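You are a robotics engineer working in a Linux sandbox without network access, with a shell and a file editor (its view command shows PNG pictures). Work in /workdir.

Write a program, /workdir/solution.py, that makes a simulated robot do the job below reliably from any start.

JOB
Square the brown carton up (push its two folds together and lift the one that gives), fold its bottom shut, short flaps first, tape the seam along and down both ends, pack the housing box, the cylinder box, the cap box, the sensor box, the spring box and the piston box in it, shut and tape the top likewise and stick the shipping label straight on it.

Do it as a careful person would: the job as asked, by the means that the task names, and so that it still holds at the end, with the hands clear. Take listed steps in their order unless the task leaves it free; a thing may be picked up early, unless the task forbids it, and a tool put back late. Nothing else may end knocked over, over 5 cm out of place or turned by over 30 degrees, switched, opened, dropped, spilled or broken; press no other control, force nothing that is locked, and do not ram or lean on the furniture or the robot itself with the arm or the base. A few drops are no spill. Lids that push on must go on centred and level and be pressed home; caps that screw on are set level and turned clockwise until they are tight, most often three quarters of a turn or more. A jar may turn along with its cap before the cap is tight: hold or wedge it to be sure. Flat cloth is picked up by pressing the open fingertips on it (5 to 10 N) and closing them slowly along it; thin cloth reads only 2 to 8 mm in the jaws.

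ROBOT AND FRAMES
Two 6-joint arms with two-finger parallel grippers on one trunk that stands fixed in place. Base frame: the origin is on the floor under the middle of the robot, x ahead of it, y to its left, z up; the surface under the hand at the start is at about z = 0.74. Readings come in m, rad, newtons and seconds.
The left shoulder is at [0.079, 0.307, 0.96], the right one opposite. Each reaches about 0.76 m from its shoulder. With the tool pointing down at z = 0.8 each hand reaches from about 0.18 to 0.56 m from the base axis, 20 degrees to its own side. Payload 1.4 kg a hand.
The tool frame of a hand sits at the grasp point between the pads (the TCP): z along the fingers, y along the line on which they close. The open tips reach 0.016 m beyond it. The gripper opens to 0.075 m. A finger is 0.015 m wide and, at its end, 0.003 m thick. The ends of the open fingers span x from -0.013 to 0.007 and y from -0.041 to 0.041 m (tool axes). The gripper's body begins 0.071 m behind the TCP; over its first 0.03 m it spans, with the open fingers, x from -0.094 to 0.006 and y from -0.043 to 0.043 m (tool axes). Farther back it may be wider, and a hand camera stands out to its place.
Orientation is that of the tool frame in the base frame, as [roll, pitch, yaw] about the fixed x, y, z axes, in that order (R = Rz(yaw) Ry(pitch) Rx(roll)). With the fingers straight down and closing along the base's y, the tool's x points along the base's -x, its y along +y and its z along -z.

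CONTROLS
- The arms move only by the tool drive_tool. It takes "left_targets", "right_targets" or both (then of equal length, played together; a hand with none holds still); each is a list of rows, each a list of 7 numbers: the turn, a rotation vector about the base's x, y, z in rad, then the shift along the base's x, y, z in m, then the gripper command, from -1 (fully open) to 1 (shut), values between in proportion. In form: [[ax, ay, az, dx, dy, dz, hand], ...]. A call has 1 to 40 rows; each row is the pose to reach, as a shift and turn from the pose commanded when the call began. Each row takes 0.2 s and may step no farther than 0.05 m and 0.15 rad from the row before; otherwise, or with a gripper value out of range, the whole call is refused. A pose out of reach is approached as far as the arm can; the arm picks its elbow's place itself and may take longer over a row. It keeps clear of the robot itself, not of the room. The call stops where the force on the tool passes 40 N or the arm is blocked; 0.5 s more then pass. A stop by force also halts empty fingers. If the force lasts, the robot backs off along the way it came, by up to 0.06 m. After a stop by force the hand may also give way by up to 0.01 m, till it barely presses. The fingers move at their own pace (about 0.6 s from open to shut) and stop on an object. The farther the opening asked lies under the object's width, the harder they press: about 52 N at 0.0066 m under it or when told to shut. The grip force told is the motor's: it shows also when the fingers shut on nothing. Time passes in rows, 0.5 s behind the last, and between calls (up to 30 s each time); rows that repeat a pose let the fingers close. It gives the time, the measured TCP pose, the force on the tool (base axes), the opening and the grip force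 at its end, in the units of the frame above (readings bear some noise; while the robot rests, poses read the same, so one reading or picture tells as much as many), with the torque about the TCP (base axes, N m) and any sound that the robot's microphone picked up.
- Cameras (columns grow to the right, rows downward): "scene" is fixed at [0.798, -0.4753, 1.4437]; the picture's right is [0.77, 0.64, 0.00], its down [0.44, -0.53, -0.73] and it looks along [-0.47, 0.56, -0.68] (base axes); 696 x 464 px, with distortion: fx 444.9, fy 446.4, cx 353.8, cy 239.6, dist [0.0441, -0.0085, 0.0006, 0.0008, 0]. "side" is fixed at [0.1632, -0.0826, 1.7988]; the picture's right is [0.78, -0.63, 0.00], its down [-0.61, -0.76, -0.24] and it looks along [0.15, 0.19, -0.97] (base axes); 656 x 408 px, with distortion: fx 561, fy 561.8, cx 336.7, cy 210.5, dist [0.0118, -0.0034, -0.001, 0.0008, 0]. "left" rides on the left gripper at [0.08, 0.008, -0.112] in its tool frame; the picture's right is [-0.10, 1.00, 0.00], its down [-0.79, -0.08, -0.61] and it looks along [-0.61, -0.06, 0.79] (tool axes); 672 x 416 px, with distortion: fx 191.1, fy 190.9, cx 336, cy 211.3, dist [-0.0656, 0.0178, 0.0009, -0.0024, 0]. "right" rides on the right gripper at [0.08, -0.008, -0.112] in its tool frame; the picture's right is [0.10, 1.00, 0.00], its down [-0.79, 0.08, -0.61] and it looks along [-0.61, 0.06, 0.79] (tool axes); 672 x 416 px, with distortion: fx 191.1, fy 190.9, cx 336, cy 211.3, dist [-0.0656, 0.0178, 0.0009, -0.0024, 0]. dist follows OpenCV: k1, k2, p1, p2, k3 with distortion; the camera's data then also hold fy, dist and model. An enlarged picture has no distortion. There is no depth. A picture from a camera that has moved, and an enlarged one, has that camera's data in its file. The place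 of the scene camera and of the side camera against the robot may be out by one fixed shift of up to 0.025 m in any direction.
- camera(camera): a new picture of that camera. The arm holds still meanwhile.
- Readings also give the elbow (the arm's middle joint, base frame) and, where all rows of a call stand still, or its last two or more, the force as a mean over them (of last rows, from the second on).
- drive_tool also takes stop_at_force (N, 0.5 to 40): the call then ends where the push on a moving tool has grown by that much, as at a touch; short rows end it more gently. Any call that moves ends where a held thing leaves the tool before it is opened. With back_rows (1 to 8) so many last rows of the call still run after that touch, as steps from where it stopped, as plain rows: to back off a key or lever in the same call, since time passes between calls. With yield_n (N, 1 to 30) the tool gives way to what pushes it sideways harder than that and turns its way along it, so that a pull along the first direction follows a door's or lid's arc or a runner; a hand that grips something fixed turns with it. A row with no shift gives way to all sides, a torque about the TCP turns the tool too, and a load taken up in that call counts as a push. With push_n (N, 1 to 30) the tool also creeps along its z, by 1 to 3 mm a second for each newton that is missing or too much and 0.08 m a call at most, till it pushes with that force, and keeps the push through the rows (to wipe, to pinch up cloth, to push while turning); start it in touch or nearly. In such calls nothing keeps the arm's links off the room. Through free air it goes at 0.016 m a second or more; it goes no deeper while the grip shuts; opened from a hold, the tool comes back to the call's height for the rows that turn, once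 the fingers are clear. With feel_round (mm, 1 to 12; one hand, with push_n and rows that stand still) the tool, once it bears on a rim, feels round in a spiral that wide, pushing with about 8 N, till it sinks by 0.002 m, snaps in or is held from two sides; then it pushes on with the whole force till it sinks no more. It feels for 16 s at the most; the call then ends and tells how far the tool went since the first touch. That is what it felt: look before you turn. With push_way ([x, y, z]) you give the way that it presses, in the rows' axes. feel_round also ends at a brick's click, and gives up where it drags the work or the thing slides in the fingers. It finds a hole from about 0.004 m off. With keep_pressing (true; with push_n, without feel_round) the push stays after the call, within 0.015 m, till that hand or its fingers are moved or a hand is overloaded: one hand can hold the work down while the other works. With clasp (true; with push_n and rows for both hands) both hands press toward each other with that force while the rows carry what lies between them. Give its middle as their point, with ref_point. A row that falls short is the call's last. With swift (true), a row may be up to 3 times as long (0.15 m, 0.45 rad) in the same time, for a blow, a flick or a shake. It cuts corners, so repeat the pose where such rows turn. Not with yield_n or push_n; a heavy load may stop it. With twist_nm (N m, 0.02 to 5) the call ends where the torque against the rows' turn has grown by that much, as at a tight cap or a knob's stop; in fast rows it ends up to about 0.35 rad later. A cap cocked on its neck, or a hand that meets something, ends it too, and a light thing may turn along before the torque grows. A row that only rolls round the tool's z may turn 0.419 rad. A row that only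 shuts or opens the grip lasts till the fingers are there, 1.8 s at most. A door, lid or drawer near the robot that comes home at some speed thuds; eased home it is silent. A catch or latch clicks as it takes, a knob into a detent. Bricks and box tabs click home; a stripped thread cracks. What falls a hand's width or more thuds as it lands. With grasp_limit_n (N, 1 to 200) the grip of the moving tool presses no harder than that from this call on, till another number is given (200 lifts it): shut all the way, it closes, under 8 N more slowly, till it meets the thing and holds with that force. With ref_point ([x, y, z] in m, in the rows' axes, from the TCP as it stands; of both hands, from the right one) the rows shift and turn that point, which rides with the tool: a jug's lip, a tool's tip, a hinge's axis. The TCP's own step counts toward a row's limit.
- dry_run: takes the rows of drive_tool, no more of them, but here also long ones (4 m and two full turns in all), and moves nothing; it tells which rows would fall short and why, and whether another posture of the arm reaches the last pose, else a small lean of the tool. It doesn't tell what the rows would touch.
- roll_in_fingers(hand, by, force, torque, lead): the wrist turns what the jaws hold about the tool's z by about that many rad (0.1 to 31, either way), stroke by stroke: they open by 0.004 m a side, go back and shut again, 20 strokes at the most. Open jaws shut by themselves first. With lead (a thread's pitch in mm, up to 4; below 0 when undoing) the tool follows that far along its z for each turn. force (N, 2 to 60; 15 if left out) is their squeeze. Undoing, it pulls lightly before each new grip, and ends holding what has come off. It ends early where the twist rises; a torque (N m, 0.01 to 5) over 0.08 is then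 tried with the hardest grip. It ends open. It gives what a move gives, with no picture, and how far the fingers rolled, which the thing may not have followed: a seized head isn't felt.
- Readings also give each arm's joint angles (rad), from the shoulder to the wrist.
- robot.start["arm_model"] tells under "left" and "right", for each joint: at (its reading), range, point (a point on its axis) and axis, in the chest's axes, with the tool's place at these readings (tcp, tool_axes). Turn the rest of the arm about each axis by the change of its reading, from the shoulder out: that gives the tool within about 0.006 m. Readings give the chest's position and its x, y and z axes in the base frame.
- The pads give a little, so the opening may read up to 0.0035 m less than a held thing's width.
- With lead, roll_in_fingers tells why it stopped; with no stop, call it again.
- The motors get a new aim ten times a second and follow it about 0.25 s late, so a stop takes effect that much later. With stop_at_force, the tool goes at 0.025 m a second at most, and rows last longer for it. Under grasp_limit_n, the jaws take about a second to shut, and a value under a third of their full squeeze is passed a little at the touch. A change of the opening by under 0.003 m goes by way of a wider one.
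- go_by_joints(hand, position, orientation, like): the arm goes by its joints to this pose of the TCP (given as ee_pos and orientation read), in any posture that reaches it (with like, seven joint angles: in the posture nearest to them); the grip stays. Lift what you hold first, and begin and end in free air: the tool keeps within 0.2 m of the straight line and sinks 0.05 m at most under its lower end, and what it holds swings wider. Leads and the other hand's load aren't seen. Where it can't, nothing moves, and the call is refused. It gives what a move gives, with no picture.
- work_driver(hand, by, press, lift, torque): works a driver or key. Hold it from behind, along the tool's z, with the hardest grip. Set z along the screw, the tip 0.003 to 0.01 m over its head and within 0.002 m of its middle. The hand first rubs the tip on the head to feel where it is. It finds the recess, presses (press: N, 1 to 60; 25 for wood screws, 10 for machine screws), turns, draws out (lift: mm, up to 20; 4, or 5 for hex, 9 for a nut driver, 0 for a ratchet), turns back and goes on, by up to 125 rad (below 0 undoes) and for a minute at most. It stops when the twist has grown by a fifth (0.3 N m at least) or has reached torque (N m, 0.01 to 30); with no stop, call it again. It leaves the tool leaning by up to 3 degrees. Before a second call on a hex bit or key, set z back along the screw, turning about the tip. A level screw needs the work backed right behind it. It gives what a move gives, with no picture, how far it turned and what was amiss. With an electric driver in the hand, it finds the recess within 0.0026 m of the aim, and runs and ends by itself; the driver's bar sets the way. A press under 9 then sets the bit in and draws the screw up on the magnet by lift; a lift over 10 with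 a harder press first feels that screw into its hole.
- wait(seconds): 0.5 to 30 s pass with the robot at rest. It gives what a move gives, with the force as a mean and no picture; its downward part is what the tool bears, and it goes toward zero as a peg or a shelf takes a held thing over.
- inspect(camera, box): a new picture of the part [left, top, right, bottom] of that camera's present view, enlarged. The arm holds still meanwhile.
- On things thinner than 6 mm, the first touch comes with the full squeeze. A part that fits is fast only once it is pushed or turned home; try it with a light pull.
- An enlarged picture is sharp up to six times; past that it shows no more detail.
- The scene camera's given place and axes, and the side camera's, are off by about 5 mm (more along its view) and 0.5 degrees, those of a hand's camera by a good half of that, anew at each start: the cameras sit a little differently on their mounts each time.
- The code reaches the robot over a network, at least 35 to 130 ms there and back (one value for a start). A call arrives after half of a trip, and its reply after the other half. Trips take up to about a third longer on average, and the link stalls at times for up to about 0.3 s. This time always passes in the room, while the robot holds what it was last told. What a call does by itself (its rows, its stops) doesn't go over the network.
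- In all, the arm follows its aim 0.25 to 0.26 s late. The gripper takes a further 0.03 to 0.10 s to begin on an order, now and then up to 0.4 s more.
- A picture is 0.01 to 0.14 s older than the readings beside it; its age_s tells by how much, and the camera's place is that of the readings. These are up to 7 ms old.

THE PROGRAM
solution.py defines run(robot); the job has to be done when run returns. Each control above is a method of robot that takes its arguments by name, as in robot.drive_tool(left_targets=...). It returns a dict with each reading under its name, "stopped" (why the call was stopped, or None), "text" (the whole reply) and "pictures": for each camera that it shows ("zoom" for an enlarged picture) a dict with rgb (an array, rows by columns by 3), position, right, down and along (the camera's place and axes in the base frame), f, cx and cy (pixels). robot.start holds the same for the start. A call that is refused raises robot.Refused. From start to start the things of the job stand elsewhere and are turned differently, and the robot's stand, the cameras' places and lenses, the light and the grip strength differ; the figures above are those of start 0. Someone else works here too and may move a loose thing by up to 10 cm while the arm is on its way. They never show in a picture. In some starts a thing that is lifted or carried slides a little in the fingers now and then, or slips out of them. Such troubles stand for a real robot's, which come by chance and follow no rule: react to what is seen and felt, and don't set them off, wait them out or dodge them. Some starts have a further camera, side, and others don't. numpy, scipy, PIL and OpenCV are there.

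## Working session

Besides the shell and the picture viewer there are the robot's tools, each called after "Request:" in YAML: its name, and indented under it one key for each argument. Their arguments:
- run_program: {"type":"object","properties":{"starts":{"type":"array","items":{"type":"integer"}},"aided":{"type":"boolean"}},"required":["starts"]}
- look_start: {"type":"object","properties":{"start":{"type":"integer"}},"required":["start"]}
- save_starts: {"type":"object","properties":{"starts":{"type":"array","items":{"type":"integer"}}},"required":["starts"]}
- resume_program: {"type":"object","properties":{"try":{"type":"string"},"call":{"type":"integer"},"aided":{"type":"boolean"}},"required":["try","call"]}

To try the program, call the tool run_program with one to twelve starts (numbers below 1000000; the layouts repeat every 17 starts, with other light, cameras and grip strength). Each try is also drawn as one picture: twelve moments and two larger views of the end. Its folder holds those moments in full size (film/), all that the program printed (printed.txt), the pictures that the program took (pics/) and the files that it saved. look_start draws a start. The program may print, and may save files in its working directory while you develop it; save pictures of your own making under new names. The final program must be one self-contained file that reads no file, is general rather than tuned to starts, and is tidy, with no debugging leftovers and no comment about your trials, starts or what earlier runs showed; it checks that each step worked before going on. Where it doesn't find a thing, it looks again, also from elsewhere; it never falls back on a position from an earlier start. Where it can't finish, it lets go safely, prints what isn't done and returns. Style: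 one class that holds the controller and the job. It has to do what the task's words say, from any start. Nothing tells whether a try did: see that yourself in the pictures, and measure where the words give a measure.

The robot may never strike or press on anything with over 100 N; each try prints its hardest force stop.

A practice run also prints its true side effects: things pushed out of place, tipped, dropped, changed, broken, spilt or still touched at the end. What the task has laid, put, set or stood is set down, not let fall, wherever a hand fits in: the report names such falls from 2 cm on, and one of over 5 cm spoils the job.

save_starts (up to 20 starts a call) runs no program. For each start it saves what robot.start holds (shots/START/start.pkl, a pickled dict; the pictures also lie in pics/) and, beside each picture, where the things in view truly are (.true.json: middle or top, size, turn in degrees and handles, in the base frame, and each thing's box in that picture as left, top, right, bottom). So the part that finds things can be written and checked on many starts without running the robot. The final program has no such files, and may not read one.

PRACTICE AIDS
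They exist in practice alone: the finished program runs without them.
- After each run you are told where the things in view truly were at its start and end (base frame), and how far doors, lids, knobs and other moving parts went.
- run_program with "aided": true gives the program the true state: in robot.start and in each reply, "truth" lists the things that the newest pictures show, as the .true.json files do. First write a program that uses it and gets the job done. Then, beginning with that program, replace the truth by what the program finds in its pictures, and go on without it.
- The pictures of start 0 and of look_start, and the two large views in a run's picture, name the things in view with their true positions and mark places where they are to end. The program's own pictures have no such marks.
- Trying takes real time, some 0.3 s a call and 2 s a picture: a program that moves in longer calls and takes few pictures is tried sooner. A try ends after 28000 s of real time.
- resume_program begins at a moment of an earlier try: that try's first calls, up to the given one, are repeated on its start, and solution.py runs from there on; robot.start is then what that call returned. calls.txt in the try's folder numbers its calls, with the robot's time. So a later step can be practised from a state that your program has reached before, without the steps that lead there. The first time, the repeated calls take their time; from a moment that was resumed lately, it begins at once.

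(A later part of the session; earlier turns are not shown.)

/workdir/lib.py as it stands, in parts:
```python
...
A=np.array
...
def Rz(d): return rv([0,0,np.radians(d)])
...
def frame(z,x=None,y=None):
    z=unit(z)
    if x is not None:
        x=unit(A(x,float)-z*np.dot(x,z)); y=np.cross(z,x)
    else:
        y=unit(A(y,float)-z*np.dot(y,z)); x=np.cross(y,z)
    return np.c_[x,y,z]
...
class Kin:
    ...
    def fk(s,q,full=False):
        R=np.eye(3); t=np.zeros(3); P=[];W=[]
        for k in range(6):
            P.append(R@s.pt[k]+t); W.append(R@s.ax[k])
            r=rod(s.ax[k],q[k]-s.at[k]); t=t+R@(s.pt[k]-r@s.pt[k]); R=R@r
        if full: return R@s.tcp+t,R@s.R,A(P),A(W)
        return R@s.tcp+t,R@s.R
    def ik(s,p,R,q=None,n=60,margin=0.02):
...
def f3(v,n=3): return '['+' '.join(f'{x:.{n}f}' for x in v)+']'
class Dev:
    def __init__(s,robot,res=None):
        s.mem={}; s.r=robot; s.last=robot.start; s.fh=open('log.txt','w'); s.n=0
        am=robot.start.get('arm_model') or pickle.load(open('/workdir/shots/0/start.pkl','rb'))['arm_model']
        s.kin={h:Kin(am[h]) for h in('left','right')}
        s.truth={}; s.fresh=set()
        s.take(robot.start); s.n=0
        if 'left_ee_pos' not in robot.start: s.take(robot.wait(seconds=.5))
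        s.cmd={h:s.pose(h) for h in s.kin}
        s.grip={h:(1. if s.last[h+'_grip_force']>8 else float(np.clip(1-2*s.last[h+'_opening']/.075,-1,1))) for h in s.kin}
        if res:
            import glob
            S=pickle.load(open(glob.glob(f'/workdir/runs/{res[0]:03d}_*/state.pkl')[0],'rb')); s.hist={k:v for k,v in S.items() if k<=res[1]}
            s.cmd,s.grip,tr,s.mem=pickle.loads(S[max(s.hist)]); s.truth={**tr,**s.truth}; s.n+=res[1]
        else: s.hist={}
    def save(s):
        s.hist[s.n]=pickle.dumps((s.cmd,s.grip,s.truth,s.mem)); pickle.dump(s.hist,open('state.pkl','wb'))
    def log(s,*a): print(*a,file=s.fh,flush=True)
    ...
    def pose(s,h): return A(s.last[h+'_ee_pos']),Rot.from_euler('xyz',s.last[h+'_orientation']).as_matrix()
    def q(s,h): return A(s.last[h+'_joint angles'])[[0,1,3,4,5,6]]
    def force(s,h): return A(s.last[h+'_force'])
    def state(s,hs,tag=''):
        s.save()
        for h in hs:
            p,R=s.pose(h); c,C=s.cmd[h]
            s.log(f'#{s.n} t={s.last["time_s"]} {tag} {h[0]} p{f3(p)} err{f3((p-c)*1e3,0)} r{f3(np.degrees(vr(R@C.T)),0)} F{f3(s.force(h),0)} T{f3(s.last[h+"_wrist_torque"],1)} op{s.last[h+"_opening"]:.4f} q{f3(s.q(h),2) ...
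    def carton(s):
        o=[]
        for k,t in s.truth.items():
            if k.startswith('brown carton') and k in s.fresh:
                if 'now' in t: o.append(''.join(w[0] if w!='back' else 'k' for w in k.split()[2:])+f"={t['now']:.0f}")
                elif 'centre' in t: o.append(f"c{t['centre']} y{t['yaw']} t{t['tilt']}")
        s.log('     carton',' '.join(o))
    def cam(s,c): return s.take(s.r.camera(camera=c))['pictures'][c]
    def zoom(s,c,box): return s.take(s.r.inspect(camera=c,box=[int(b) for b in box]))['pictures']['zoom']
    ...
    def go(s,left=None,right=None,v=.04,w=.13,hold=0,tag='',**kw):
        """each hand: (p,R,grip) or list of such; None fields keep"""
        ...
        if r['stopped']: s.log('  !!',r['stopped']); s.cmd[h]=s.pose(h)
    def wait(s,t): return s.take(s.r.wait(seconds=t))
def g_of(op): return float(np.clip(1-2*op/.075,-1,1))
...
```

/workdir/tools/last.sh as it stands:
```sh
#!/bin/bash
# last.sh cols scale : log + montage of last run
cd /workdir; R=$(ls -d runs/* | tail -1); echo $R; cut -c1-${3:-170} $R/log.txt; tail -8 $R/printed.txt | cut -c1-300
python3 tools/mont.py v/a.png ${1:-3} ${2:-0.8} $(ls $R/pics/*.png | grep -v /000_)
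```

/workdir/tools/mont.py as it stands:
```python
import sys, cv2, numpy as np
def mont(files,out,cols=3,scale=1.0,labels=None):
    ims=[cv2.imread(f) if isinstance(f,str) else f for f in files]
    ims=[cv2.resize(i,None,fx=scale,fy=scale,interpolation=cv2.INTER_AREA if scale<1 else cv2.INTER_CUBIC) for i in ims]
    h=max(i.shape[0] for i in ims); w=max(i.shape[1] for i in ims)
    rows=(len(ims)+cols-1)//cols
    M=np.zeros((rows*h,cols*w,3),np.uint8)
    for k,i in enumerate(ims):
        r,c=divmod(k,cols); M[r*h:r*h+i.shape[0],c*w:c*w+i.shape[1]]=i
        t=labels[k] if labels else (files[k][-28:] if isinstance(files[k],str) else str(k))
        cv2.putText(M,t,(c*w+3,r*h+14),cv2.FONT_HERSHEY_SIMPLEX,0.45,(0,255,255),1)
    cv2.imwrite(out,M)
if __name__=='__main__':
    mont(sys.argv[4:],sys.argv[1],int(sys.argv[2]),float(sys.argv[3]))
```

```bash
cd /workdir
python3 - <<'E'
s=open('/workdir/lib.py').read()
s=s.replace("    def wait(s,t)","""    def loaded(s,h,p,R,F,at=None,T=(0,0,0)):
        k=s.kin[h]; q,e=k.ik(p,R,s.q(h)); p0,R0,P,W=k.fk(q,True)
        tau=np.cross(W,(p if at is None else at)-P)@A(F)+W@A(T)
        return k.fk(q+tau/KJ)
    def wait(s,t)""").replace("class Dev:","KJ=A([80,80,80,10,10,10.])\nclass Dev:").replace("{t['now']:.0f}","{t['now']:.3g}")
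open('/workdir/lib.py','w').write(s)
E
cat > solution.py <<'E'
import sys; sys.path.insert(0,'/workdir')
from lib import *
def run(robot):
    d=Dev(robot)
    tip=A([0,0,.016])
    for ll,lr,zr in((45,22,-.001),(45,45,.006)):
        c=A(d.truth['brown carton']['centre']); c[2]=.74; u=Rz(d.truth['brown carton']['yaw'])[:,0]
        a=c-.11*u; b=c+.26*u
        l=np.radians(ll); RL=frame(-Z*np.cos(l)+u*np.sin(l),y=-u); l=np.radians(lr);RR=frame(-Z*np.cos(l)-u*np.sin(l),y=-u)
        pl=a-.003*u-RL@tip; pr=b+.003*u-RR@tip
        d.go(left=[(pl-.015*u+.1*Z,RL,1),(pl-.015*u+.02*Z,)],right=[(pr+.015*u+.1*Z,RR,1),(pr+.015*u+.02*Z,)])
        d.go(left=[(pl-.015*u-.002*Z,),(pl+.005*u-.002*Z,)],right=[(pr+.015*u+zr*Z,),(pr+.005*u+zr*Z,)],v=.005)
        d.cam('side')
        pl,RL=d.pose('left'); pr,RR=d.pose('right')
        for F,up in ((4,0),(8,0),(12,0.5),(16,1),(20,2),(25,3),(30,4)):
            r=d.go(left=d.loaded('left',pl,RL,F*u-2*Z,pl+RL@tip),right=d.loaded('right',pr,RR,-F*u+up*Z,pr+RR@tip),v=.01,tag=f'F{F}'); d.carton()
            if r['stopped'] or d.truth['brown carton left wall']['now']>5: break
        d.cam('scene');d.carton()
        if d.truth['brown carton left wall']['now']>5: break
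        d.go(left=[(pl,RL),(pl-.02*u+.03*Z,)],right=[(pr,RR),(pr+.02*u+.03*Z,)],v=.02)
E
```

```text
(no output)
```

Request:
run_program:
  starts: [10]
  aided: true

```text
start 10: the program ran to its end; ended at 29 s after 24 calls; force stops 0; side effects: none; picture: runs/007_start10/film.png
truly, at the start (base frame, m): brown carton middle [0.342, 0.166, 0.742], turned -91.0 degrees; housing box middle [0.381, 0.54, 0.763], turned -89.0 degrees; brown carton inside top [0.303, 0.167, 0.818], turned -91.0 degrees; cylinder box middle [0.379, 0.41, 0.765], turned -94.0 degrees; cap box middle [0.301, 0.542, 0.766], turned -92.0 degrees; sensor box middle [0.299, 0.412, 0.761], turned -88.0 degrees; spring box middle [0.228, 0.543, 0.762], turned -87.0 degrees; piston box middle [0.226, 0.413, 0.763], turned -93.0 degrees; shipping label middle [0.48, -0.303, 0.815], turned -110.0 degrees; brown carton back bottom flap middle [0.255, 0.018, 0.751], turned to 0.0 degrees (shut 90.0, open 0.0); brown carton back wall middle [0.339, 0.016, 0.751], turned to 178.0 degrees (shut 90.0, open 0.0); brown carton front bottom flap middle [0.259, 0.168, 0.742], turned to 0.1 degrees (shut 90.0, open 0.0); brown carton back top flap middle [0.423, 0.014, 0.751], turned to 0.0 degrees (shut 90.0, open 0.0); brown carton left bottom flap middle [0.263, 0.203, 0.748], turned to 0.0 degrees (shut 90.0, open 0.0); brown carton left wall middle [0.343, 0.201, 0.748], turned to 2.0 degrees (shut 90.0, open 0.0); brown carton front top flap middle [0.426, 0.164, 0.742], turned to 0.1 degrees (shut 90.0, open 0.0)
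truly, at the end (base frame, m): brown carton middle [0.343, 0.186, 0.742], turned -91.0 degrees; housing box middle [0.381, 0.54, 0.763], turned -89.0 degrees; brown carton inside top [0.304, 0.187, 0.818], turned -91.0 degrees; cylinder box middle [0.391, 0.396, 0.765], turned -89.0 degrees; cap box middle [0.301, 0.542, 0.766], turned -92.0 degrees; sensor box middle [0.299, 0.412, 0.761], turned -88.0 degrees; spring box middle [0.228, 0.543, 0.762], turned -87.0 degrees; piston box middle [0.226, 0.413, 0.763], turned -93.0 degrees; shipping label middle [0.48, -0.303, 0.815], turned -110.0 degrees; brown carton left wall middle [0.344, 0.221, 0.748], turned to 2.0 degrees (shut 90.0, open 0.0); brown carton right wall middle [0.34, 0.001, 0.744], turned to 2.0 degrees (shut 90.0, open 0.0); brown carton left top flap middle [0.424, 0.22, 0.748], turned to 0.0 degrees (shut 90.0, open 0.0); brown carton right bottom flap middle [0.26, 0.003, 0.744], turned to -0.0 degrees (shut 90.0, open 0.0); brown carton left bottom flap middle [0.264, 0.223, 0.748], turned to 0.0 degrees (shut 90.0, open 0.0); brown carton back wall middle [0.34, 0.036, 0.751], turned to 178.0 degrees (shut 90.0, open 0.0); order board middle [0.295, 0.474, 0.744], turned -91.0 degrees
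truly, parts that move: brown carton back bottom flap turns from 90 (shut) to 0 (open) degrees: 0 at the start, 0 to 0 on the way, 0 at the end; brown carton back wall turns from 90 (shut) to 0 (open) degrees: 178 at the start, 178 to 178 on the way, 178 at the end; brown carton front bottom flap turns from 90 (shut) to 0 (open) degrees: 0.1 at the start, 0.1 to 0.1 on the way, 0.1 at the end; brown carton back top flap turns from 90 (shut) to 0 (open) degrees: 0 at the start, 0 to 0 on the way, 0 at the end; brown carton left bottom flap turns from 90 (shut) to 0 (open) degrees: 0 at the start, 0 to 0 on the way, 0 at the end; brown carton left wall turns from 90 (shut) to 0 (open) degrees: 2 at the start, 2 to 2 on the way, 2 at the end; brown carton front top flap turns from 90 (shut) to 0 (open) degrees: 0.1 at the start, 0.1 to 0.1 on the way, 0.1 at the end; brown carton left top flap turns from 90 (shut) to 0 (open) degrees: 0 at the start, 0 to 0 on the way, 0 at the end
```

```bash
cd /workdir; tools/last.sh 2 1 85
```

```text
runs/007_start10
#1 t=2.4  l p[0.344 0.307 0.771] err[-1 1 -0] r[0 -0 0] F[-2 -1 2] T[-0.0 0.1 -0.0] o
#1 t=2.4  r p[0.338 -0.117 0.776] err[1 1 1] r[-0 -0 -0] F[0 0 2] T[-0.1 0.1 -0.1] op
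#2 t=4.8  l p[0.350 0.291 0.760] err[6 6 10] r[-0 -1 1] F[1 4 6] T[0.6 -0.3 0.1] op0.
#2 t=4.8  r p[0.337 -0.109 0.756] err[-1 -1 2] r[-0 0 -0] F[-1 -1 2] T[-0.0 -0.0 0.0]
#4 t=5.8 F4 l p[0.347 0.284 0.763] err[2 2 2] r[1 -0 0] F[-0 0 0] T[0.0 -0.0 -0.0] op
#4 t=5.8 F4 r p[0.340 -0.096 0.761] err[-2 -3 -2] r[-1 0 -0] F[4 1 -2] T[-0.1 0.0 -0.
     carton c[0.343, 0.174, 0.742] y-91.0 t0 kw=178 fbf=0.1 ktf=0 lbf=0 lw=2 ftf=0.1 
#5 t=6.8 F8 l p[0.343 0.270 0.768] err[1 1 -0] r[0 -1 -0] F[-4 -2 2] T[-0.1 -0.1 -0.0
#5 t=6.8 F8 r p[0.343 -0.079 0.769] err[-3 -4 -3] r[-1 1 -0] F[0 -0 -1] T[-0.0 -0.0 -
     carton c[0.343, 0.186, 0.742] y-91.0 t0 kw=178 fbf=0.1 ktf=0 lbf=0 lw=2 ftf=0.1 
#6 t=7.9 F12 l p[0.337 0.259 0.775] err[-1 2 0] r[1 -0 -0] F[-1 0 -0] T[0.1 -0.0 -0.1
#6 t=7.9 F12 r p[0.348 -0.061 0.780] err[-1 -2 -3] r[-0 0 -0] F[-4 -2 1] T[0.0 -0.1 -
     carton c[0.343, 0.186, 0.742] y-91.0 t0 kw=178 fbf=0.1 ktf=0 lbf=0 lw=2 ftf=0.1 
#7 t=9.1 F16 l p[0.334 0.248 0.784] err[-0 3 0] r[0 -0 0] F[2 2 -2] T[0.1 -0.0 -0.0] 
#7 t=9.1 F16 r p[0.351 -0.044 0.792] err[-1 -2 -3] r[-0 0 -0] F[-4 -1 1] T[-0.1 -0.1 
     carton c[0.343, 0.186, 0.742] y-91.0 t0 kw=178 fbf=0.1 ktf=0 lbf=0 lw=2 ftf=0.1 
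#8 t=10.3 F20 l p[0.332 0.238 0.792] err[1 3 1] r[0 -1 -0] F[-2 1 1] T[0.1 -0.0 -0.1]
#8 t=10.3 F20 r p[0.352 -0.029 0.805] err[-2 -3 -4] r[-1 1 -0] F[-4 -2 1] T[0.0 0.0 0
     carton c[0.343, 0.186, 0.742] y-91.0 t0 kw=178 fbf=0.1 ktf=0 lbf=0 lw=2 ftf=0.1 
#9 t=11.6 F25 l p[0.328 0.224 0.802] err[1 2 -0] r[0 -1 -0] F[-1 1 1] T[0.0 -0.0 -0.0
#9 t=11.6 F25 r p[0.354 -0.010 0.824] err[0 -2 -3] r[-0 0 -0] F[5 2 -4] T[-0.1 0.0 0.
     carton c[0.343, 0.186, 0.742] y-91.0 t0 kw=178 fbf=0.1 ktf=0 lbf=0 lw=2 ftf=0.1 
#10 t=12.8 F30 l p[0.326 0.213 0.813] err[1 2 -1] r[1 -1 -0] F[2 2 -2] T[0.1 -0.0 -0.
#10 t=12.8 F30 r p[0.353 0.007 0.843] err[2 -2 -4] r[-1 0 -0] F[5 2 -2] T[-0.2 0.0 -0
     carton c[0.343, 0.186, 0.742] y-91.0 t0 kw=178 fbf=0.1 ktf=0 lbf=0 lw=2 ftf=0.1 
     carton c[0.343, 0.186, 0.742] y-91.0 t0 kw=178 fbf=0.1 ktf=0 lbf=0 lw=2 ftf=0.1 
#12 t=15.5  l p[0.349 0.311 0.789] err[-1 0 -1] r[-0 1 0] F[-1 1 -2] T[0.0 -0.0 0.0] 
#12 t=15.5  r p[0.338 -0.130 0.786] err[2 -1 -0] r[-0 -0 -0] F[2 0 -2] T[-0.0 -0.1 -0
#13 t=17.3  l p[0.345 0.325 0.773] err[0 -0 2] r[-0 -0 0] F[-2 -2 2] T[-0.0 0.0 0.0] 
#13 t=17.3  r p[0.341 -0.102 0.771] err[3 1 -1] r[-0 -0 -0] F[-1 0 2] T[-0.0 0.1 0.0]
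#14 t=19.6  l p[0.351 0.308 0.765] err[6 3 15] r[-2 -1 1] F[0 3 7] T[0.3 -0.4 0.2] op
#14 t=19.6  r p[0.338 -0.094 0.759] err[-0 -1 2] r[0 0 -0] F[2 -1 -3] T[0.0 0.1 0.0] 
#16 t=20.7 F4 l p[0.348 0.300 0.766] err[0 2 1] r[0 -1 0] F[-3 -3 1] T[0.0 -0.0 0.1] 
#16 t=20.7 F4 r p[0.338 -0.086 0.765] err[-1 -2 -2] r[-0 0 -0] F[-4 0 2] T[-0.1 -0.1 
     carton c[0.343, 0.186, 0.742] y-91.0 t0 kbf=0 kw=178 ktf=0 lbf=0 lw=2 ftf=0.1 lt
#17 t=21.7 F8 l p[0.343 0.287 0.772] err[-0 2 -0] r[0 -0 -0] F[-5 -1 2] T[0.1 -0.1 -0
#17 t=21.7 F8 r p[0.338 -0.076 0.772] err[-2 -1 -3] r[-1 0 -0] F[0 0 -0] T[-0.0 0.0 -
     carton c[0.343, 0.186, 0.742] y-91.0 t0 kbf=0 kw=178 fbf=0.1 lbf=0 lw=2 ftf=0.1 
#18 t=22.7 F12 l p[0.341 0.276 0.781] err[1 2 0] r[0 -1 0] F[-3 -1 2] T[0.0 -0.0 0.0]
#18 t=22.7 F12 r p[0.339 -0.066 0.781] err[-1 -2 -3] r[-0 0 -0] F[-1 -0 -1] T[-0.0 0.
     carton c[0.343, 0.186, 0.742] y-91.0 t0 kw=178 fbf=0.1 ktf=0 lbf=0 lw=2 ftf=0.1 
#19 t=23.7 F16 l p[0.337 0.264 0.789] err[1 2 0] r[0 -0 -0] F[1 1 0] T[0.1 0.0 -0.0] 
#19 t=23.7 F16 r p[0.339 -0.056 0.791] err[-1 -2 -4] r[-0 1 -0] F[-2 -0 2] T[-0.0 0.0
     carton c[0.343, 0.186, 0.742] y-91.0 t0 kbf=0 kw=178 fbf=0.1 lbf=0 lw=2 ftf=0.1 
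#20 t=24.6 F20 l p[0.334 0.253 0.797] err[1 2 -0] r[1 -1 -0] F[1 1 0] T[0.0 -0.0 -0.0
#20 t=24.6 F20 r p[0.338 -0.046 0.803] err[-1 -2 -4] r[-1 0 -0] F[0 0 -1] T[-0.0 0.0 
     carton c[0.343, 0.186, 0.742] y-91.0 t0 kbf=0 kw=178 fbf=0.1 lbf=0 lw=2 ftf=0.1 
#21 t=25.6 F25 l p[0.331 0.240 0.807] err[1 2 -0] r[0 -1 0] F[0 0 1] T[0.0 -0.1 -0.1]
#21 t=25.6 F25 r p[0.335 -0.036 0.818] err[-1 -2 -4] r[-1 1 -0] F[-1 1 -1] T[-0.0 -0.
     carton c[0.343, 0.186, 0.742] y-91.0 t0 kbf=0 kw=178 fbf=0.1 lbf=0 lw=2 ftf=0.1 
#22 t=26.6 F30 l p[0.328 0.228 0.818] err[-0 1 -1] r[0 -0 -0] F[-2 -1 2] T[0.1 0.0 -0
#22 t=26.6 F30 r p[0.332 -0.026 0.833] err[-1 -2 -3] r[-1 1 -0] F[0 0 -3] T[-0.1 -0.1
     carton c[0.343, 0.186, 0.742] y-91.0 t0 kbf=0 kw=178 fbf=0.1 lbf=0 lw=2 ftf=0.1 
     carton c[0.343, 0.186, 0.742] y-91.0 t0 kbf=0 kw=178 fbf=0.1 lbf=0 lw=2 ftf=0.1 
#24 t=28.9  l p[0.350 0.327 0.791] err[-2 -1 -3] r[-0 1 0] F[1 -0 -2] T[-0.0 -0.0 0.1
#24 t=28.9  r p[0.337 -0.114 0.787] err[-1 0 -2] r[-0 0 -0] F[5 1 -4] T[-0.1 0.1 -0.0
```

```bash
cd /workdir; python3 - <<'E'
s=open('/workdir/lib.py').read()
i=s.index("        for h in hs:\n            p,R=s.pose(h); c,C"); j=s.index("    def carton(s)")
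s=s[:i]+"""        o=f'#{s.n} {tag}'
        for h in hs:
            p,R=s.pose(h); c,C=s.cmd[h]
            o+=f' {h[0].upper()}{f3(p*1e3,0)} e{f3((p-c)*1e3,0)} F{f3(s.force(h),0)}'
            if s.last[h+'_grip_force']>3 and s.last[h+'_opening']>.0002: o+=f" op{s.last[h+'_opening']*1e3:.1f}"
        s.log(o.replace('-0 ','0 ').replace('-0]','0]'),s.changes())
    def changes(s):
        o=[]
        for k in sorted(s.fresh):
            t=s.truth[k]
            if 'now' in t: a,b=''.join(w[0] if w!='back' else 'k' for w in k.split()[2:]),f"={t['now']:.3g}".replace('-0','0') if abs(t['now'])>.5 else '=0'
            elif 'centre' in t and 'hose' not in k: a,b=k.split()[-1] if 'box' not in k else k.split()[0],f"{f3(A(t['centre'])*1e3,0)}y{t['yaw']:.0f}t{t['tilt']}"
            else: continue
            if s.seen.setdefault(a,b if 'now' not in t else '=0')!=b: o.append(a+b); s.seen[a]=b
        return ' '.join(o)
"""+s[j:]
s=s.replace("s.mem={};","s.mem={}; s.seen={};").replace("        else: s.hist={}\n","        else: s.hist={}\n        s.changes()\n")
i=s.index("    def carton(s)"); j=s.index("    def cam(s")
s=s[:i]+"    def carton(s): s.log(f'#{s.n}',s.changes())\n"+s[j:]
open('/workdir/lib.py','w').write(s)
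E
cat > solution.py <<'E'
import sys; sys.path.insert(0,'/workdir')
from lib import *
def run(robot):
    d=Dev(robot)
    tip=A([0,0,.016])
    for ll,lr,zr in((32,20,-.001),(32,32,.005),(20,10,0)):
        c=A(d.truth['brown carton']['centre']); c[2]=.74; u=Rz(d.truth['brown carton']['yaw'])[:,0]
        a=c-.11*u; b=c+.26*u
        l=np.radians(ll); RL=frame(-Z*np.cos(l)+u*np.sin(l),y=-u); l=np.radians(lr);RR=frame(-Z*np.cos(l)-u*np.sin(l),y=-u)
        pl=a-.003*u-RL@tip; pr=b+.003*u-RR@tip
        d.go(left=[(pl-.015*u+.1*Z,RL,1),(pl-.015*u+.02*Z,)],right=[(pr+.015*u+.1*Z,RR,1),(pr+.015*u+.02*Z,)])
        d.go(left=[(pl-.015*u-.003*Z,),(pl+.005*u-.004*Z,)],right=[(pr+.015*u+zr*Z,),(pr-.005*u+zr*Z,)],v=.005)
        d.cam('side')
        pl,RL=d.pose('left'); pr,RR=d.pose('right')
        for F,up in ((6,0),(12,0),(18,1),(24,2),(30,3)):
            r=d.go(left=d.loaded('left',pl,RL,F*u-6*Z,pl+RL@tip),right=d.loaded('right',pr,RR,-F*u+up*Z,pr+RR@tip),v=.01,tag=f'F{F}')
            if r['stopped'] or d.truth['brown carton left wall']['now']>5 or np.linalg.norm(d.pose('right')[0]-pr)>.03: break
        d.cam('scene');d.carton()
        if d.truth['brown carton left wall']['now']>5: break
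        d.go(left=[(pl,RL),(pl-.02*u+.03*Z,)],right=[(pr,RR),(pr+.02*u+.03*Z,)],v=.02)
E
```

```text
(no output)
```

Request:
run_program:
  starts: [10]
  aided: true

```text
start 10: the program ran to its end; ended at 39 s after 30 calls; force stops 0; side effects: none; picture: runs/008_start10/film.png
truly, at the start (base frame, m): brown carton middle [0.342, 0.166, 0.742], turned -91.0 degrees; housing box middle [0.381, 0.54, 0.763], turned -89.0 degrees; brown carton inside top [0.303, 0.167, 0.818], turned -91.0 degrees; cylinder box middle [0.379, 0.41, 0.765], turned -94.0 degrees; cap box middle [0.301, 0.542, 0.766], turned -92.0 degrees; sensor box middle [0.299, 0.412, 0.761], turned -88.0 degrees; spring box middle [0.228, 0.543, 0.762], turned -87.0 degrees; piston box middle [0.226, 0.413, 0.763], turned -93.0 degrees; shipping label middle [0.48, -0.303, 0.815], turned -110.0 degrees; brown carton back bottom flap middle [0.255, 0.018, 0.751], turned to 0.0 degrees (shut 90.0, open 0.0); brown carton back wall middle [0.339, 0.016, 0.751], turned to 178.0 degrees (shut 90.0, open 0.0); brown carton front bottom flap middle [0.259, 0.168, 0.742], turned to 0.1 degrees (shut 90.0, open 0.0); brown carton back top flap middle [0.423, 0.014, 0.751], turned to 0.0 degrees (shut 90.0, open 0.0); brown carton left bottom flap middle [0.263, 0.203, 0.748], turned to 0.0 degrees (shut 90.0, open 0.0); brown carton left wall middle [0.343, 0.201, 0.748], turned to 2.0 degrees (shut 90.0, open 0.0); brown carton front top flap middle [0.426, 0.164, 0.742], turned to 0.1 degrees (shut 90.0, open 0.0)
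truly, at the end (base frame, m): brown carton middle [0.343, 0.182, 0.742], turned -91.0 degrees; housing box middle [0.381, 0.54, 0.763], turned -89.0 degrees; brown carton inside top [0.303, 0.183, 0.818], turned -91.0 degrees; cylinder box middle [0.379, 0.41, 0.765], turned -94.0 degrees; cap box middle [0.301, 0.542, 0.766], turned -92.0 degrees; sensor box middle [0.299, 0.412, 0.761], turned -88.0 degrees; spring box middle [0.228, 0.543, 0.762], turned -87.0 degrees; piston box middle [0.226, 0.413, 0.763], turned -93.0 degrees; shipping label middle [0.48, -0.303, 0.815], turned -110.0 degrees; brown carton right wall middle [0.34, -0.003, 0.744], turned to 2.0 degrees (shut 90.0, open 0.0); brown carton left wall middle [0.343, 0.217, 0.748], turned to 2.0 degrees (shut 90.0, open 0.0); brown carton left top flap middle [0.423, 0.216, 0.748], turned to 0.0 degrees (shut 90.0, open 0.0); brown carton back wall middle [0.34, 0.032, 0.751], turned to 178.0 degrees (shut 90.0, open 0.0); brown carton right bottom flap middle [0.26, -0.002, 0.744], turned to 0.0 degrees (shut 90.0, open 0.0); brown carton left bottom flap middle [0.263, 0.218, 0.748], turned to 0.1 degrees (shut 90.0, open 0.0); brown carton back top flap middle [0.424, 0.031, 0.751], turned to 0.1 degrees (shut 90.0, open 0.0)
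truly, parts that move: brown carton back bottom flap turns from 90 (shut) to 0 (open) degrees: 0 at the start, 0 to 0.1 on the way, 0.1 at the end; brown carton back wall turns from 90 (shut) to 0 (open) degrees: 178 at the start, 176.9 to 178 on the way, 178 at the end; brown carton front bottom flap turns from 90 (shut) to 0 (open) degrees: 0.1 at the start, 0.1 to 0.1 on the way, 0.1 at the end; brown carton back top flap turns from 90 (shut) to 0 (open) degrees: 0 at the start, 0 to 0.1 on the way, 0.1 at the end; brown carton left bottom flap turns from 90 (shut) to 0 (open) degrees: 0 at the start, 0 to 0.1 on the way, 0.1 at the end; brown carton left wall turns from 90 (shut) to 0 (open) degrees: 2 at the start, 2 to 3.1 on the way, 2 at the end; brown carton front top flap turns from 90 (shut) to 0 (open) degrees: 0.1 at the start, 0.1 to 0.1 on the way, 0.1 at the end; brown carton left top flap turns from 90 (shut) to 0 (open) degrees: 0 at the start, 0 to 0 on the way, 0 at the end
```

```bash
cd /workdir; tools/last.sh 2 1
```

```text
runs/008_start10
#1  L[344 304 774] e[0 2 0] F[-1 1 2] R[337 -117 777] e[0 0 2] F[0 0 2] 
#2  L[346 291 752] e[2 8 2] F[1 6 4] R[336 -101 756] e[-1 -4 2] F[-1 0 2] 
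#4 F6 L[346 289 752] e[6 13 4] F[0 5 5] R[338 -95 758] e[-6 -21 -10] F[1 -5 -1] carton[343 171 742]y-91t0
#5 F12 L[346 287 752] e[13 33 -6] F[2 10 4] R[338 -94 759] e[-12 -46 -24] F[1 -9 0] 
#6 F18 L[346 286 752] e[20 51 -17] F[1 16 5] R[338 -92 760] e[-16 -70 -42] F[2 -15 0] 
#7 F24 L[345 284 752] e[27 68 -29] F[1 22 5] R[338 -90 761] e[-18 -93 -62] F[6 -20 -2] 
#8 F30 L[346 283 753] e[33 84 -43] F[0 26 4] R[338 -89 763] e[-16 -113 -84] F[2 -26 0] carton[343 171 743]y-91t0
#9 
#10  L[344 309 780] e[-3 -2 -1] F[0 -1 -2] R[336 -121 784] e[0 1 -3] F[3 1 -1] carton[342 170 742]y-91t0
#11  L[347 308 774] e[3 2 0] F[-3 -1 2] R[339 -113 775] e[2 4 2] F[-4 0 2] 
#12  L[348 293 752] e[4 7 2] F[1 2 1] R[336 -99 760] e[-1 -2 2] F[-1 -1 0] carton[342 171 742]y-91t0
#14 F6 L[348 291 751] e[6 13 4] F[-3 3 7] R[336 -95 761] e[-4 -17 -11] F[1 -5 -1] carton[342 173 742]y-91t0
#15 F12 L[348 290 752] e[14 33 -5] F[2 10 5] R[336 -94 762] e[-8 -35 -24] F[1 -10 1] 
#16 F18 L[348 288 752] e[21 52 -17] F[-1 15 5] R[336 -93 763] e[-10 -55 -42] F[0 -16 1] carton[342 174 742]y-91t0
#17 F24 L[348 287 753] e[28 70 -29] F[2 22 3] R[336 -91 764] e[-9 -71 -61] F[-2 -22 0] lw=2.3
#18 F30 L[347 286 753] e[33 86 -43] F[2 28 3] R[336 -89 767] e[-6 -85 -78] F[0 -27 -3] carton[343 175 742]y-92t0 kw=177 lw=3.1
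#19 
#20  L[348 311 780] e[-1 -2 -2] F[-1 -1 -2] R[335 -117 789] e[-1 2 -1] F[6 0 -2] carton[343 174 742]y-92t0 kw=178 lw=2
#21  L[348 307 776] e[0 0 1] F[0 1 2] R[334 -105 778] e[1 2 2] F[-2 -4 2] 
#22  L[350 296 754] e[3 9 3] F[2 4 2] R[334 -88 757] e[0 -1 2] F[1 0 0] carton[343 177 742]y-92t0
#24 F6 L[350 296 753] e[8 19 4] F[0 6 6] R[335 -83 758] e[-10 -27 -10] F[-2 -8 0] carton[343 181 742]y-91t0
#25 F12 L[349 294 754] e[14 41 -4] F[0 13 5] R[335 -81 759] e[-19 -57 -24] F[1 -10 -2] 
#26 F18 L[349 292 754] e[21 62 -13] F[1 18 8] R[336 -79 759] e[-26 -87 -45] F[-5 -18 0] carton[342 181 742]y-91t0
#27 F24 L[350 291 754] e[28 81 -24] F[5 26 3] R[336 -78 761] e[-29 -114 -67] F[3 -20 -1] carton[343 181 742]y-91t0
#28 F30 L[350 302 754] e[0 0 0] F[-1 1 0] R[328 -95 761] e[0 0 0] F[-1 -2 0] carton[342 181 742]y-92t0
   !! ['stopped in row 4 (right hand): the arm was blocked (hand on something outside); the commanded pose is now the measured one']
#29 
#30  L[348 305 781] e[-2 -11 -3] F[0 -1 -1] R[344 -87 789] e[11 21 2] F[2 0 -1] carton[343 182 742]y-91t0
```

```bash
cd /workdir; cat > solution.py <<'E'
import sys; sys.path.insert(0,'/workdir')
from lib import *
def run(robot):
    d=Dev(robot,(8,15))
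    tip=A([0,0,.016])
    u=Rz(d.truth['brown carton']['yaw'])[:,0]
    pl,RL=d.pose('left'); pr,RR=d.pose('right')
    for t,F in ((2,12),(4,12),(6,12),(9,12),(12,12),(15,12),(20,12),(25,10),(30,8),(40,6),(50,5),(60,4),(70,3),(80,3),(90,3)):
        t=np.radians(t); p=pr+.15*(np.sin(t)*Z+(np.cos(t)-1)*u)
        r=d.go(left=d.loaded('left',pl,RL,F*u-6*Z,pl+RL@tip),right=d.loaded('right',p,RR,-F*u,p+RR@tip),v=.01,tag=f't{np.degrees(t):.0f}')
        if r['stopped'] or np.degrees(t)-d.truth['brown carton left wall']['now']>25: break
    d.cam('scene');d.carton()
E
```

```text
(no output)
```

Request:
resume_program:
  try: "008_start10"
  call: 15
  aided: true

```text
start 10: the program ran to its end; ended at 35 s after 16 calls; force stops 0; side effects: pk carton right is still touched; pk carton back is still touched; pk carton left is still touched; picture: runs/009_start10/film.png
truly, at the start (base frame, m): brown carton middle [0.342, 0.166, 0.742], turned -91.0 degrees; housing box middle [0.381, 0.54, 0.763], turned -89.0 degrees; brown carton inside top [0.303, 0.167, 0.818], turned -91.0 degrees; cylinder box middle [0.379, 0.41, 0.765], turned -94.0 degrees; cap box middle [0.301, 0.542, 0.766], turned -92.0 degrees; sensor box middle [0.299, 0.412, 0.761], turned -88.0 degrees; spring box middle [0.228, 0.543, 0.762], turned -87.0 degrees; piston box middle [0.226, 0.413, 0.763], turned -93.0 degrees; shipping label middle [0.48, -0.303, 0.815], turned -110.0 degrees; brown carton back bottom flap middle [0.255, 0.018, 0.751], turned to 0.0 degrees (shut 90.0, open 0.0); brown carton back wall middle [0.339, 0.016, 0.751], turned to 178.0 degrees (shut 90.0, open 0.0); brown carton front bottom flap middle [0.259, 0.168, 0.742], turned to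 0.1 degrees (shut 90.0, open 0.0); brown carton back top flap middle [0.423, 0.014, 0.751], turned to 0.0 degrees (shut 90.0, open 0.0); brown carton left bottom flap middle [0.263, 0.203, 0.748], turned to 0.0 degrees (shut 90.0, open 0.0); brown carton left wall middle [0.343, 0.201, 0.748], turned to 2.0 degrees (shut 90.0, open 0.0); brown carton front top flap middle [0.426, 0.164, 0.742], turned to 0.1 degrees (shut 90.0, open 0.0)
truly, at the end (base frame, m): brown carton middle [0.343, 0.172, 0.75], turned -91.0 degrees; housing box middle [0.381, 0.54, 0.763], turned -89.0 degrees; brown carton inside top [0.301, 0.176, 0.825], turned -91.0 degrees; cylinder box middle [0.379, 0.41, 0.765], turned -94.0 degrees; cap box middle [0.301, 0.542, 0.766], turned -92.0 degrees; sensor box middle [0.299, 0.412, 0.761], turned -88.0 degrees; spring box middle [0.228, 0.543, 0.762], turned -87.0 degrees; piston box middle [0.226, 0.413, 0.763], turned -93.0 degrees; shipping label middle [0.48, -0.303, 0.815], turned -110.0 degrees; brown carton left wall middle [0.343, 0.291, 0.821], turned to 93.2 degrees (shut 90.0, open 0.0); brown carton right wall middle [0.339, 0.068, 0.831], turned to 93.2 degrees (shut 90.0, open 0.0); brown carton left top flap middle [0.423, 0.29, 0.823], turned to 0.0 degrees (shut 90.0, open 0.0); brown carton left bottom flap middle [0.263, 0.292, 0.819], turned to 0.0 degrees (shut 90.0, open 0.0); brown carton right top flap middle [0.419, 0.066, 0.833], turned to -0.0 degrees (shut 90.0, open 0.0); brown carton right bottom flap middle [0.259, 0.069, 0.829], turned to -0.0 degrees (shut 90.0, open 0.0); brown carton back wall middle [0.339, 0.187, 0.902], turned to 86.8 degrees (shut 90.0, open 0.0)
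truly, parts that move: brown carton back bottom flap turns from 90 (shut) to 0 (open) degrees: 0 at the start, 0 to 0.1 on the way, 0.1 at the end; brown carton back wall turns from 90 (shut) to 0 (open) degrees: 178 at the start, 86.8 to 178 on the way, 86.8 at the end; brown carton front bottom flap turns from 90 (shut) to 0 (open) degrees: 0.1 at the start, 0.1 to 0.1 on the way, 0.1 at the end; brown carton back top flap turns from 90 (shut) to 0 (open) degrees: 0 at the start, 0 to 0.1 on the way, 0.1 at the end; brown carton left bottom flap turns from 90 (shut) to 0 (open) degrees: 0 at the start, 0 to 0 on the way, 0 at the end; brown carton left wall turns from 90 (shut) to 0 (open) degrees: 2 at the start, 2 to 93.2 on the way, 93.2 at the end; brown carton front top flap turns from 90 (shut) to 0 (open) degrees: 0.1 at the start, 0.1 to 0.1 on the way, 0.1 at the end; brown carton left top flap turns from 90 (shut) to 0 (open) degrees: 0 at the start, 0 to 0 on the way, 0 at the end
```

```bash
cd /workdir; tools/last.sh 2 1; head -3 runs/009*/calls.txt
```

```text
runs/009_start10
#16 t2 L[348 290 752] e[14 36 -6] F[0 11 6] R[334 -94 764] e[-9 -40 -30] F[-2 -13 0] carton[341 174 742]y-92t0 kw=177 lw=2.7
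#17 t4 L[348 290 752] e[14 36 -6] F[1 11 5] R[334 -93 770] e[-9 -40 -29] F[0 -11 -1] kw=175 lw=4.9
#18 t6 L[348 290 752] e[14 36 -6] F[0 11 5] R[335 -93 776] e[-8 -40 -29] F[0 -11 -2] carton[341 173 742]y-91t0 kw=173 lw=7.1
#19 t9 L[348 290 752] e[14 36 -6] F[0 11 6] R[335 -92 784] e[-8 -39 -29] F[-2 -12 -2] carton[341 173 742]y-92t0 kw=170 lw=10.1
#20 t12 L[348 290 752] e[14 36 -6] F[1 10 4] R[335 -90 794] e[-8 -39 -27] F[-2 -11 -1] kw=166 lw=13.9
#21 t15 L[348 290 752] e[14 36 -6] F[0 12 5] R[335 -87 802] e[-7 -38 -26] F[-1 -11 0] kw=163 lw=17.3
#22 t20 L[348 290 752] e[14 36 -6] F[1 11 4] R[336 -82 816] e[-7 -37 -25] F[-1 -12 1] kw=157 lw=23
#23 t25 L[348 290 752] e[12 29 -2] F[0 9 6] R[337 -76 830] e[-5 -30 -18] F[-4 -12 1] carton[342 173 742]y-91t0 kw=151 lw=29.2
#24 t30 L[348 291 751] e[9 22 1] F[-1 6 6] R[337 -70 842] e[-4 -23 -13] F[-1 -7 2] kw=145 lw=34.7
#25 t40 L[348 291 751] e[7 15 3] F[-1 5 6] R[338 -52 864] e[-2 -14 -8] F[-1 -5 0] kw=134 lw=45.8
#26 t50 L[348 292 751] e[6 12 5] F[2 3 5] R[339 -30 884] e[-1 -8 -5] F[-2 -5 -1] carton[342 172 743]y-91t0 kw=123 lw=57.2
#27 t60 L[349 292 751] e[5 9 6] F[3 5 4] R[339 -10 899] e[-1 -6 -2] F[-2 -3 0] carton[342 172 745]y-91t1 kw=115 lw=65.3
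#28 t70 L[349 292 751] e[4 5 7] F[1 2 5] R[339 10 909] e[-1 -6 -2] F[-3 -3 0] carton[342 172 746]y-91t2 kw=107 lw=73.3
#29 t80 L[349 292 751] e[4 5 7] F[1 3 6] R[339 37 917] e[0 -5 0] F[-2 -3 0] carton[342 172 748]y-91t2 kw=96.8 lw=83.2
#30 t90 L[349 292 751] e[4 5 7] F[1 2 5] R[339 64 921] e[-1 -5 1] F[4 1 1] carton[343 172 750]y-91t3 kw=86.8 lw=93.2
#31 rw=93.2
1 2.2 s drive_tool
2 4.8 s drive_tool
3 4.8 s camera
```

```bash
cd /workdir
cat > solution.py <<'E'
import sys; sys.path.insert(0,'/workdir')
from lib import *
def run(robot):
    d=Dev(robot,(9,31))
    tip=A([0,0,.016])
    u=Rz(d.truth['brown carton']['yaw'])[:,0]
    pl,RL=d.pose('left'); pr,RR=d.pose('right')
    d.go(right=(pr+.06*u+.05*Z,RR),v=.01)
    for i in range(3): d.wait(3); d.carton()
    d.cam('scene');d.carton()
    B=A(d.truth['brown carton']['centre'])+.112*u; B[2]=.743
    def P(t): t=np.radians(t); return B+.13*(np.sin(t)*Z+np.cos(t)*u)-RR@tip
    for t in (100,115,130):
        d.go(right=[(P(a),) for a in (55,70,85,100,t)],v=.02)
        d.go(right=[(P(a),) for a in (100,85,70,55)],v=.02)
        d.wait(3); d.carton()
    d.cam('scene');d.carton()
E
```

```text
(no output)
```

Request:
resume_program:
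  try: "009_start10"
  call: 31
  aided: true

```text
start 10: the program ran to its end; ended at 74 s after 15 calls; force stops 0; side effects: none; picture: runs/010_start10/film.png
truly, at the start (base frame, m): brown carton middle [0.342, 0.166, 0.742], turned -91.0 degrees; housing box middle [0.381, 0.54, 0.763], turned -89.0 degrees; brown carton inside top [0.303, 0.167, 0.818], turned -91.0 degrees; cylinder box middle [0.379, 0.41, 0.765], turned -94.0 degrees; cap box middle [0.301, 0.542, 0.766], turned -92.0 degrees; sensor box middle [0.299, 0.412, 0.761], turned -88.0 degrees; spring box middle [0.228, 0.543, 0.762], turned -87.0 degrees; piston box middle [0.226, 0.413, 0.763], turned -93.0 degrees; shipping label middle [0.48, -0.303, 0.815], turned -110.0 degrees; brown carton back bottom flap middle [0.255, 0.018, 0.751], turned to 0.0 degrees (shut 90.0, open 0.0); brown carton back wall middle [0.339, 0.016, 0.751], turned to 178.0 degrees (shut 90.0, open 0.0); brown carton front bottom flap middle [0.259, 0.168, 0.742], turned to 0.1 degrees (shut 90.0, open 0.0); brown carton back top flap middle [0.423, 0.014, 0.751], turned to 0.0 degrees (shut 90.0, open 0.0); brown carton left bottom flap middle [0.263, 0.203, 0.748], turned to 0.0 degrees (shut 90.0, open 0.0); brown carton left wall middle [0.343, 0.201, 0.748], turned to 2.0 degrees (shut 90.0, open 0.0); brown carton front top flap middle [0.426, 0.164, 0.742], turned to 0.1 degrees (shut 90.0, open 0.0)
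truly, at the end (base frame, m): brown carton middle [0.339, 0.171, 0.742], turned -93.0 degrees; housing box middle [0.381, 0.54, 0.763], turned -89.0 degrees; brown carton inside top [0.299, 0.173, 0.818], turned -93.0 degrees; cylinder box middle [0.379, 0.41, 0.765], turned -94.0 degrees; cap box middle [0.301, 0.542, 0.766], turned -92.0 degrees; sensor box middle [0.299, 0.412, 0.761], turned -88.0 degrees; spring box middle [0.228, 0.543, 0.762], turned -87.0 degrees; piston box middle [0.226, 0.413, 0.763], turned -93.0 degrees; shipping label middle [0.48, -0.303, 0.815], turned -110.0 degrees; brown carton back wall middle [0.333, 0.044, 0.825], turned to 148.2 degrees (shut 90.0, open 0.0); brown carton right wall middle [0.33, -0.004, 0.782], turned to 31.8 degrees (shut 90.0, open 0.0); brown carton left wall middle [0.341, 0.218, 0.785], turned to 31.8 degrees (shut 90.0, open 0.0); brown carton back top flap middle [0.416, 0.04, 0.824], turned to 0.1 degrees (shut 90.0, open 0.0); brown carton left top flap middle [0.421, 0.214, 0.785], turned to 0.0 degrees (shut 90.0, open 0.0); brown carton right top flap middle [0.41, -0.008, 0.781], turned to -0.0 degrees (shut 90.0, open 0.0); brown carton back bottom flap middle [0.249, 0.048, 0.825], turned to 0.1 degrees (shut 90.0, open 0.0)
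truly, parts that move: brown carton back bottom flap turns from 90 (shut) to 0 (open) degrees: 0 at the start, 0 to 0.1 on the way, 0.1 at the end; brown carton back wall turns from 90 (shut) to 0 (open) degrees: 178 at the start, 86.8 to 178 on the way, 148.2 at the end; brown carton front bottom flap turns from 90 (shut) to 0 (open) degrees: 0.1 at the start, 0.1 to 0.1 on the way, 0.1 at the end; brown carton back top flap turns from 90 (shut) to 0 (open) degrees: 0 at the start, 0 to 0.1 on the way, 0.1 at the end; brown carton left bottom flap turns from 90 (shut) to 0 (open) degrees: 0 at the start, 0 to 0 on the way, 0 at the end; brown carton left wall turns from 90 (shut) to 0 (open) degrees: 2 at the start, 2 to 93.2 on the way, 31.8 at the end; brown carton front top flap turns from 90 (shut) to 0 (open) degrees: 0.1 at the start, 0 to 0.1 on the way, 0 at the end; brown carton right wall turns from 90 (shut) to 0 (open) degrees: 2 at the start, 2 to 93.2 on the way, 31.8 at the end
```

```bash
cd /workdir; tools/last.sh 2 1
```

```text
runs/010_start10
#32  R[340 5 968] e[1 1 -3] F[1 0 0] carton[339 171 742]y-93t0 kw=148 lw=31.8
#33 
#34 
#35 
#36 
#37  R[338 71 885] e[0 -1 1] F[-1 -2 0] rw=31.8
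#38  R[335 -24 862] e[0 1 -1] F[-3 0 0] 
#39 
#40  R[337 103 875] e[-1 -2 1] F[-6 -7 0] 
#41  R[336 -24 861] e[0 0 -1] F[3 2 -1] 
#42 
#43  R[337 131 857] e[-1 -2 2] F[-4 -5 1] 
#44  R[335 -24 860] e[-1 1 -3] F[1 1 0] 
#45 
#46 
```

```bash
cd /workdir; cat > solution.py <<'E'
import sys; sys.path.insert(0,'/workdir')
from lib import *
def run(robot):
    d=Dev(robot,(9,31))
    tip=A([0,0,.016])
    u=Rz(d.truth['brown carton']['yaw'])[:,0]; v=np.cross(Z,u)
    pl,RL=d.pose('left'); pr,RR=d.pose('right')
    B=A(d.truth['brown carton']['centre'])+.112*u; B[2]=.743
    def P(t,r=.135): t=np.radians(t); return B+r*(np.sin(t)*Z+np.cos(t)*u)-RR@tip
    for t in (80,70,60,50,40,30): d.go(right=(P(t,.15),RR),v=.005,tag=f'rel{t}')
    d.go(right=(P(20,.19),RR),left=(pl+.2*Z-.03*u,RL))
    # left presses the front bottom flap onto the table
    c=A(d.truth['brown carton']['centre']); R=frame(-Z+.5*u+.5*v,y=-u)
    d.cam('scene');d.carton()
    d.go(right=[(P(15,.17),),(P(15),),(P(30),),(P(45),),(P(60),),(P(75),),(P(90),)],v=.01)
    d.cam('scene');d.carton()
E
```

```text
(no output)
```

Request:
resume_program:
  try: "009_start10"
  call: 31
  aided: true

```text
start 10: the program ran to its end; ended at 54 s after 10 calls; force stops 0; side effects: none; picture: runs/011_start10/film.png
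truly, at the start (base frame, m): brown carton middle [0.342, 0.166, 0.742], turned -91.0 degrees; housing box middle [0.381, 0.54, 0.763], turned -89.0 degrees; brown carton inside top [0.303, 0.167, 0.818], turned -91.0 degrees; cylinder box middle [0.379, 0.41, 0.765], turned -94.0 degrees; cap box middle [0.301, 0.542, 0.766], turned -92.0 degrees; sensor box middle [0.299, 0.412, 0.761], turned -88.0 degrees; spring box middle [0.228, 0.543, 0.762], turned -87.0 degrees; piston box middle [0.226, 0.413, 0.763], turned -93.0 degrees; shipping label middle [0.48, -0.303, 0.815], turned -110.0 degrees; brown carton back bottom flap middle [0.255, 0.018, 0.751], turned to 0.0 degrees (shut 90.0, open 0.0); brown carton back wall middle [0.339, 0.016, 0.751], turned to 178.0 degrees (shut 90.0, open 0.0); brown carton front bottom flap middle [0.259, 0.168, 0.742], turned to 0.1 degrees (shut 90.0, open 0.0); brown carton back top flap middle [0.423, 0.014, 0.751], turned to 0.0 degrees (shut 90.0, open 0.0); brown carton left bottom flap middle [0.263, 0.203, 0.748], turned to 0.0 degrees (shut 90.0, open 0.0); brown carton left wall middle [0.343, 0.201, 0.748], turned to 2.0 degrees (shut 90.0, open 0.0); brown carton front top flap middle [0.426, 0.164, 0.742], turned to 0.1 degrees (shut 90.0, open 0.0)
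truly, at the end (base frame, m): housing box middle [0.381, 0.54, 0.763], turned -89.0 degrees; brown carton inside top [0.299, 0.203, 0.818], turned -90.0 degrees; cylinder box middle [0.379, 0.41, 0.765], turned -94.0 degrees; cap box middle [0.301, 0.542, 0.766], turned -92.0 degrees; sensor box middle [0.299, 0.412, 0.761], turned -88.0 degrees; spring box middle [0.228, 0.543, 0.762], turned -87.0 degrees; piston box middle [0.226, 0.413, 0.763], turned -93.0 degrees; shipping label middle [0.48, -0.303, 0.815], turned -110.0 degrees; brown carton back wall middle [0.338, 0.08, 0.831], turned to 145.4 degrees (shut 90.0, open 0.0); brown carton back top flap middle [0.422, 0.079, 0.831], turned to 0.1 degrees (shut 90.0, open 0.0); brown carton right wall middle [0.338, 0.03, 0.785], turned to 34.6 degrees (shut 90.0, open 0.0); brown carton back bottom flap middle [0.254, 0.08, 0.831], turned to 0.1 degrees (shut 90.0, open 0.0); brown carton right top flap middle [0.418, 0.03, 0.785], turned to -0.0 degrees (shut 90.0, open 0.0); brown carton right bottom flap middle [0.258, 0.031, 0.785], turned to -0.0 degrees (shut 90.0, open 0.0); brown carton left wall middle [0.339, 0.252, 0.788], turned to 34.6 degrees (shut 90.0, open 0.0); brown carton left top flap middle [0.419, 0.252, 0.788], turned to 0.1 degrees (shut 90.0, open 0.0)
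truly, parts that move: brown carton back bottom flap turns from 90 (shut) to 0 (open) degrees: 0 at the start, 0 to 0.1 on the way, 0.1 at the end; brown carton back wall turns from 90 (shut) to 0 (open) degrees: 178 at the start, 86.8 to 178 on the way, 145.4 at the end; brown carton front bottom flap turns from 90 (shut) to 0 (open) degrees: 0.1 at the start, 0.1 to 0.1 on the way, 0.1 at the end; brown carton back top flap turns from 90 (shut) to 0 (open) degrees: 0 at the start, 0 to 0.1 on the way, 0.1 at the end; brown carton left bottom flap turns from 90 (shut) to 0 (open) degrees: 0 at the start, 0 to 0 on the way, 0 at the end; brown carton left wall turns from 90 (shut) to 0 (open) degrees: 2 at the start, 2 to 93.2 on the way, 34.6 at the end; brown carton front top flap turns from 90 (shut) to 0 (open) degrees: 0.1 at the start, 0.1 to 0.1 on the way, 0.1 at the end; brown carton right wall turns from 90 (shut) to 0 (open) degrees: 93.2 at the start, 30.9 to 93.2 on the way, 34.6 at the end
```

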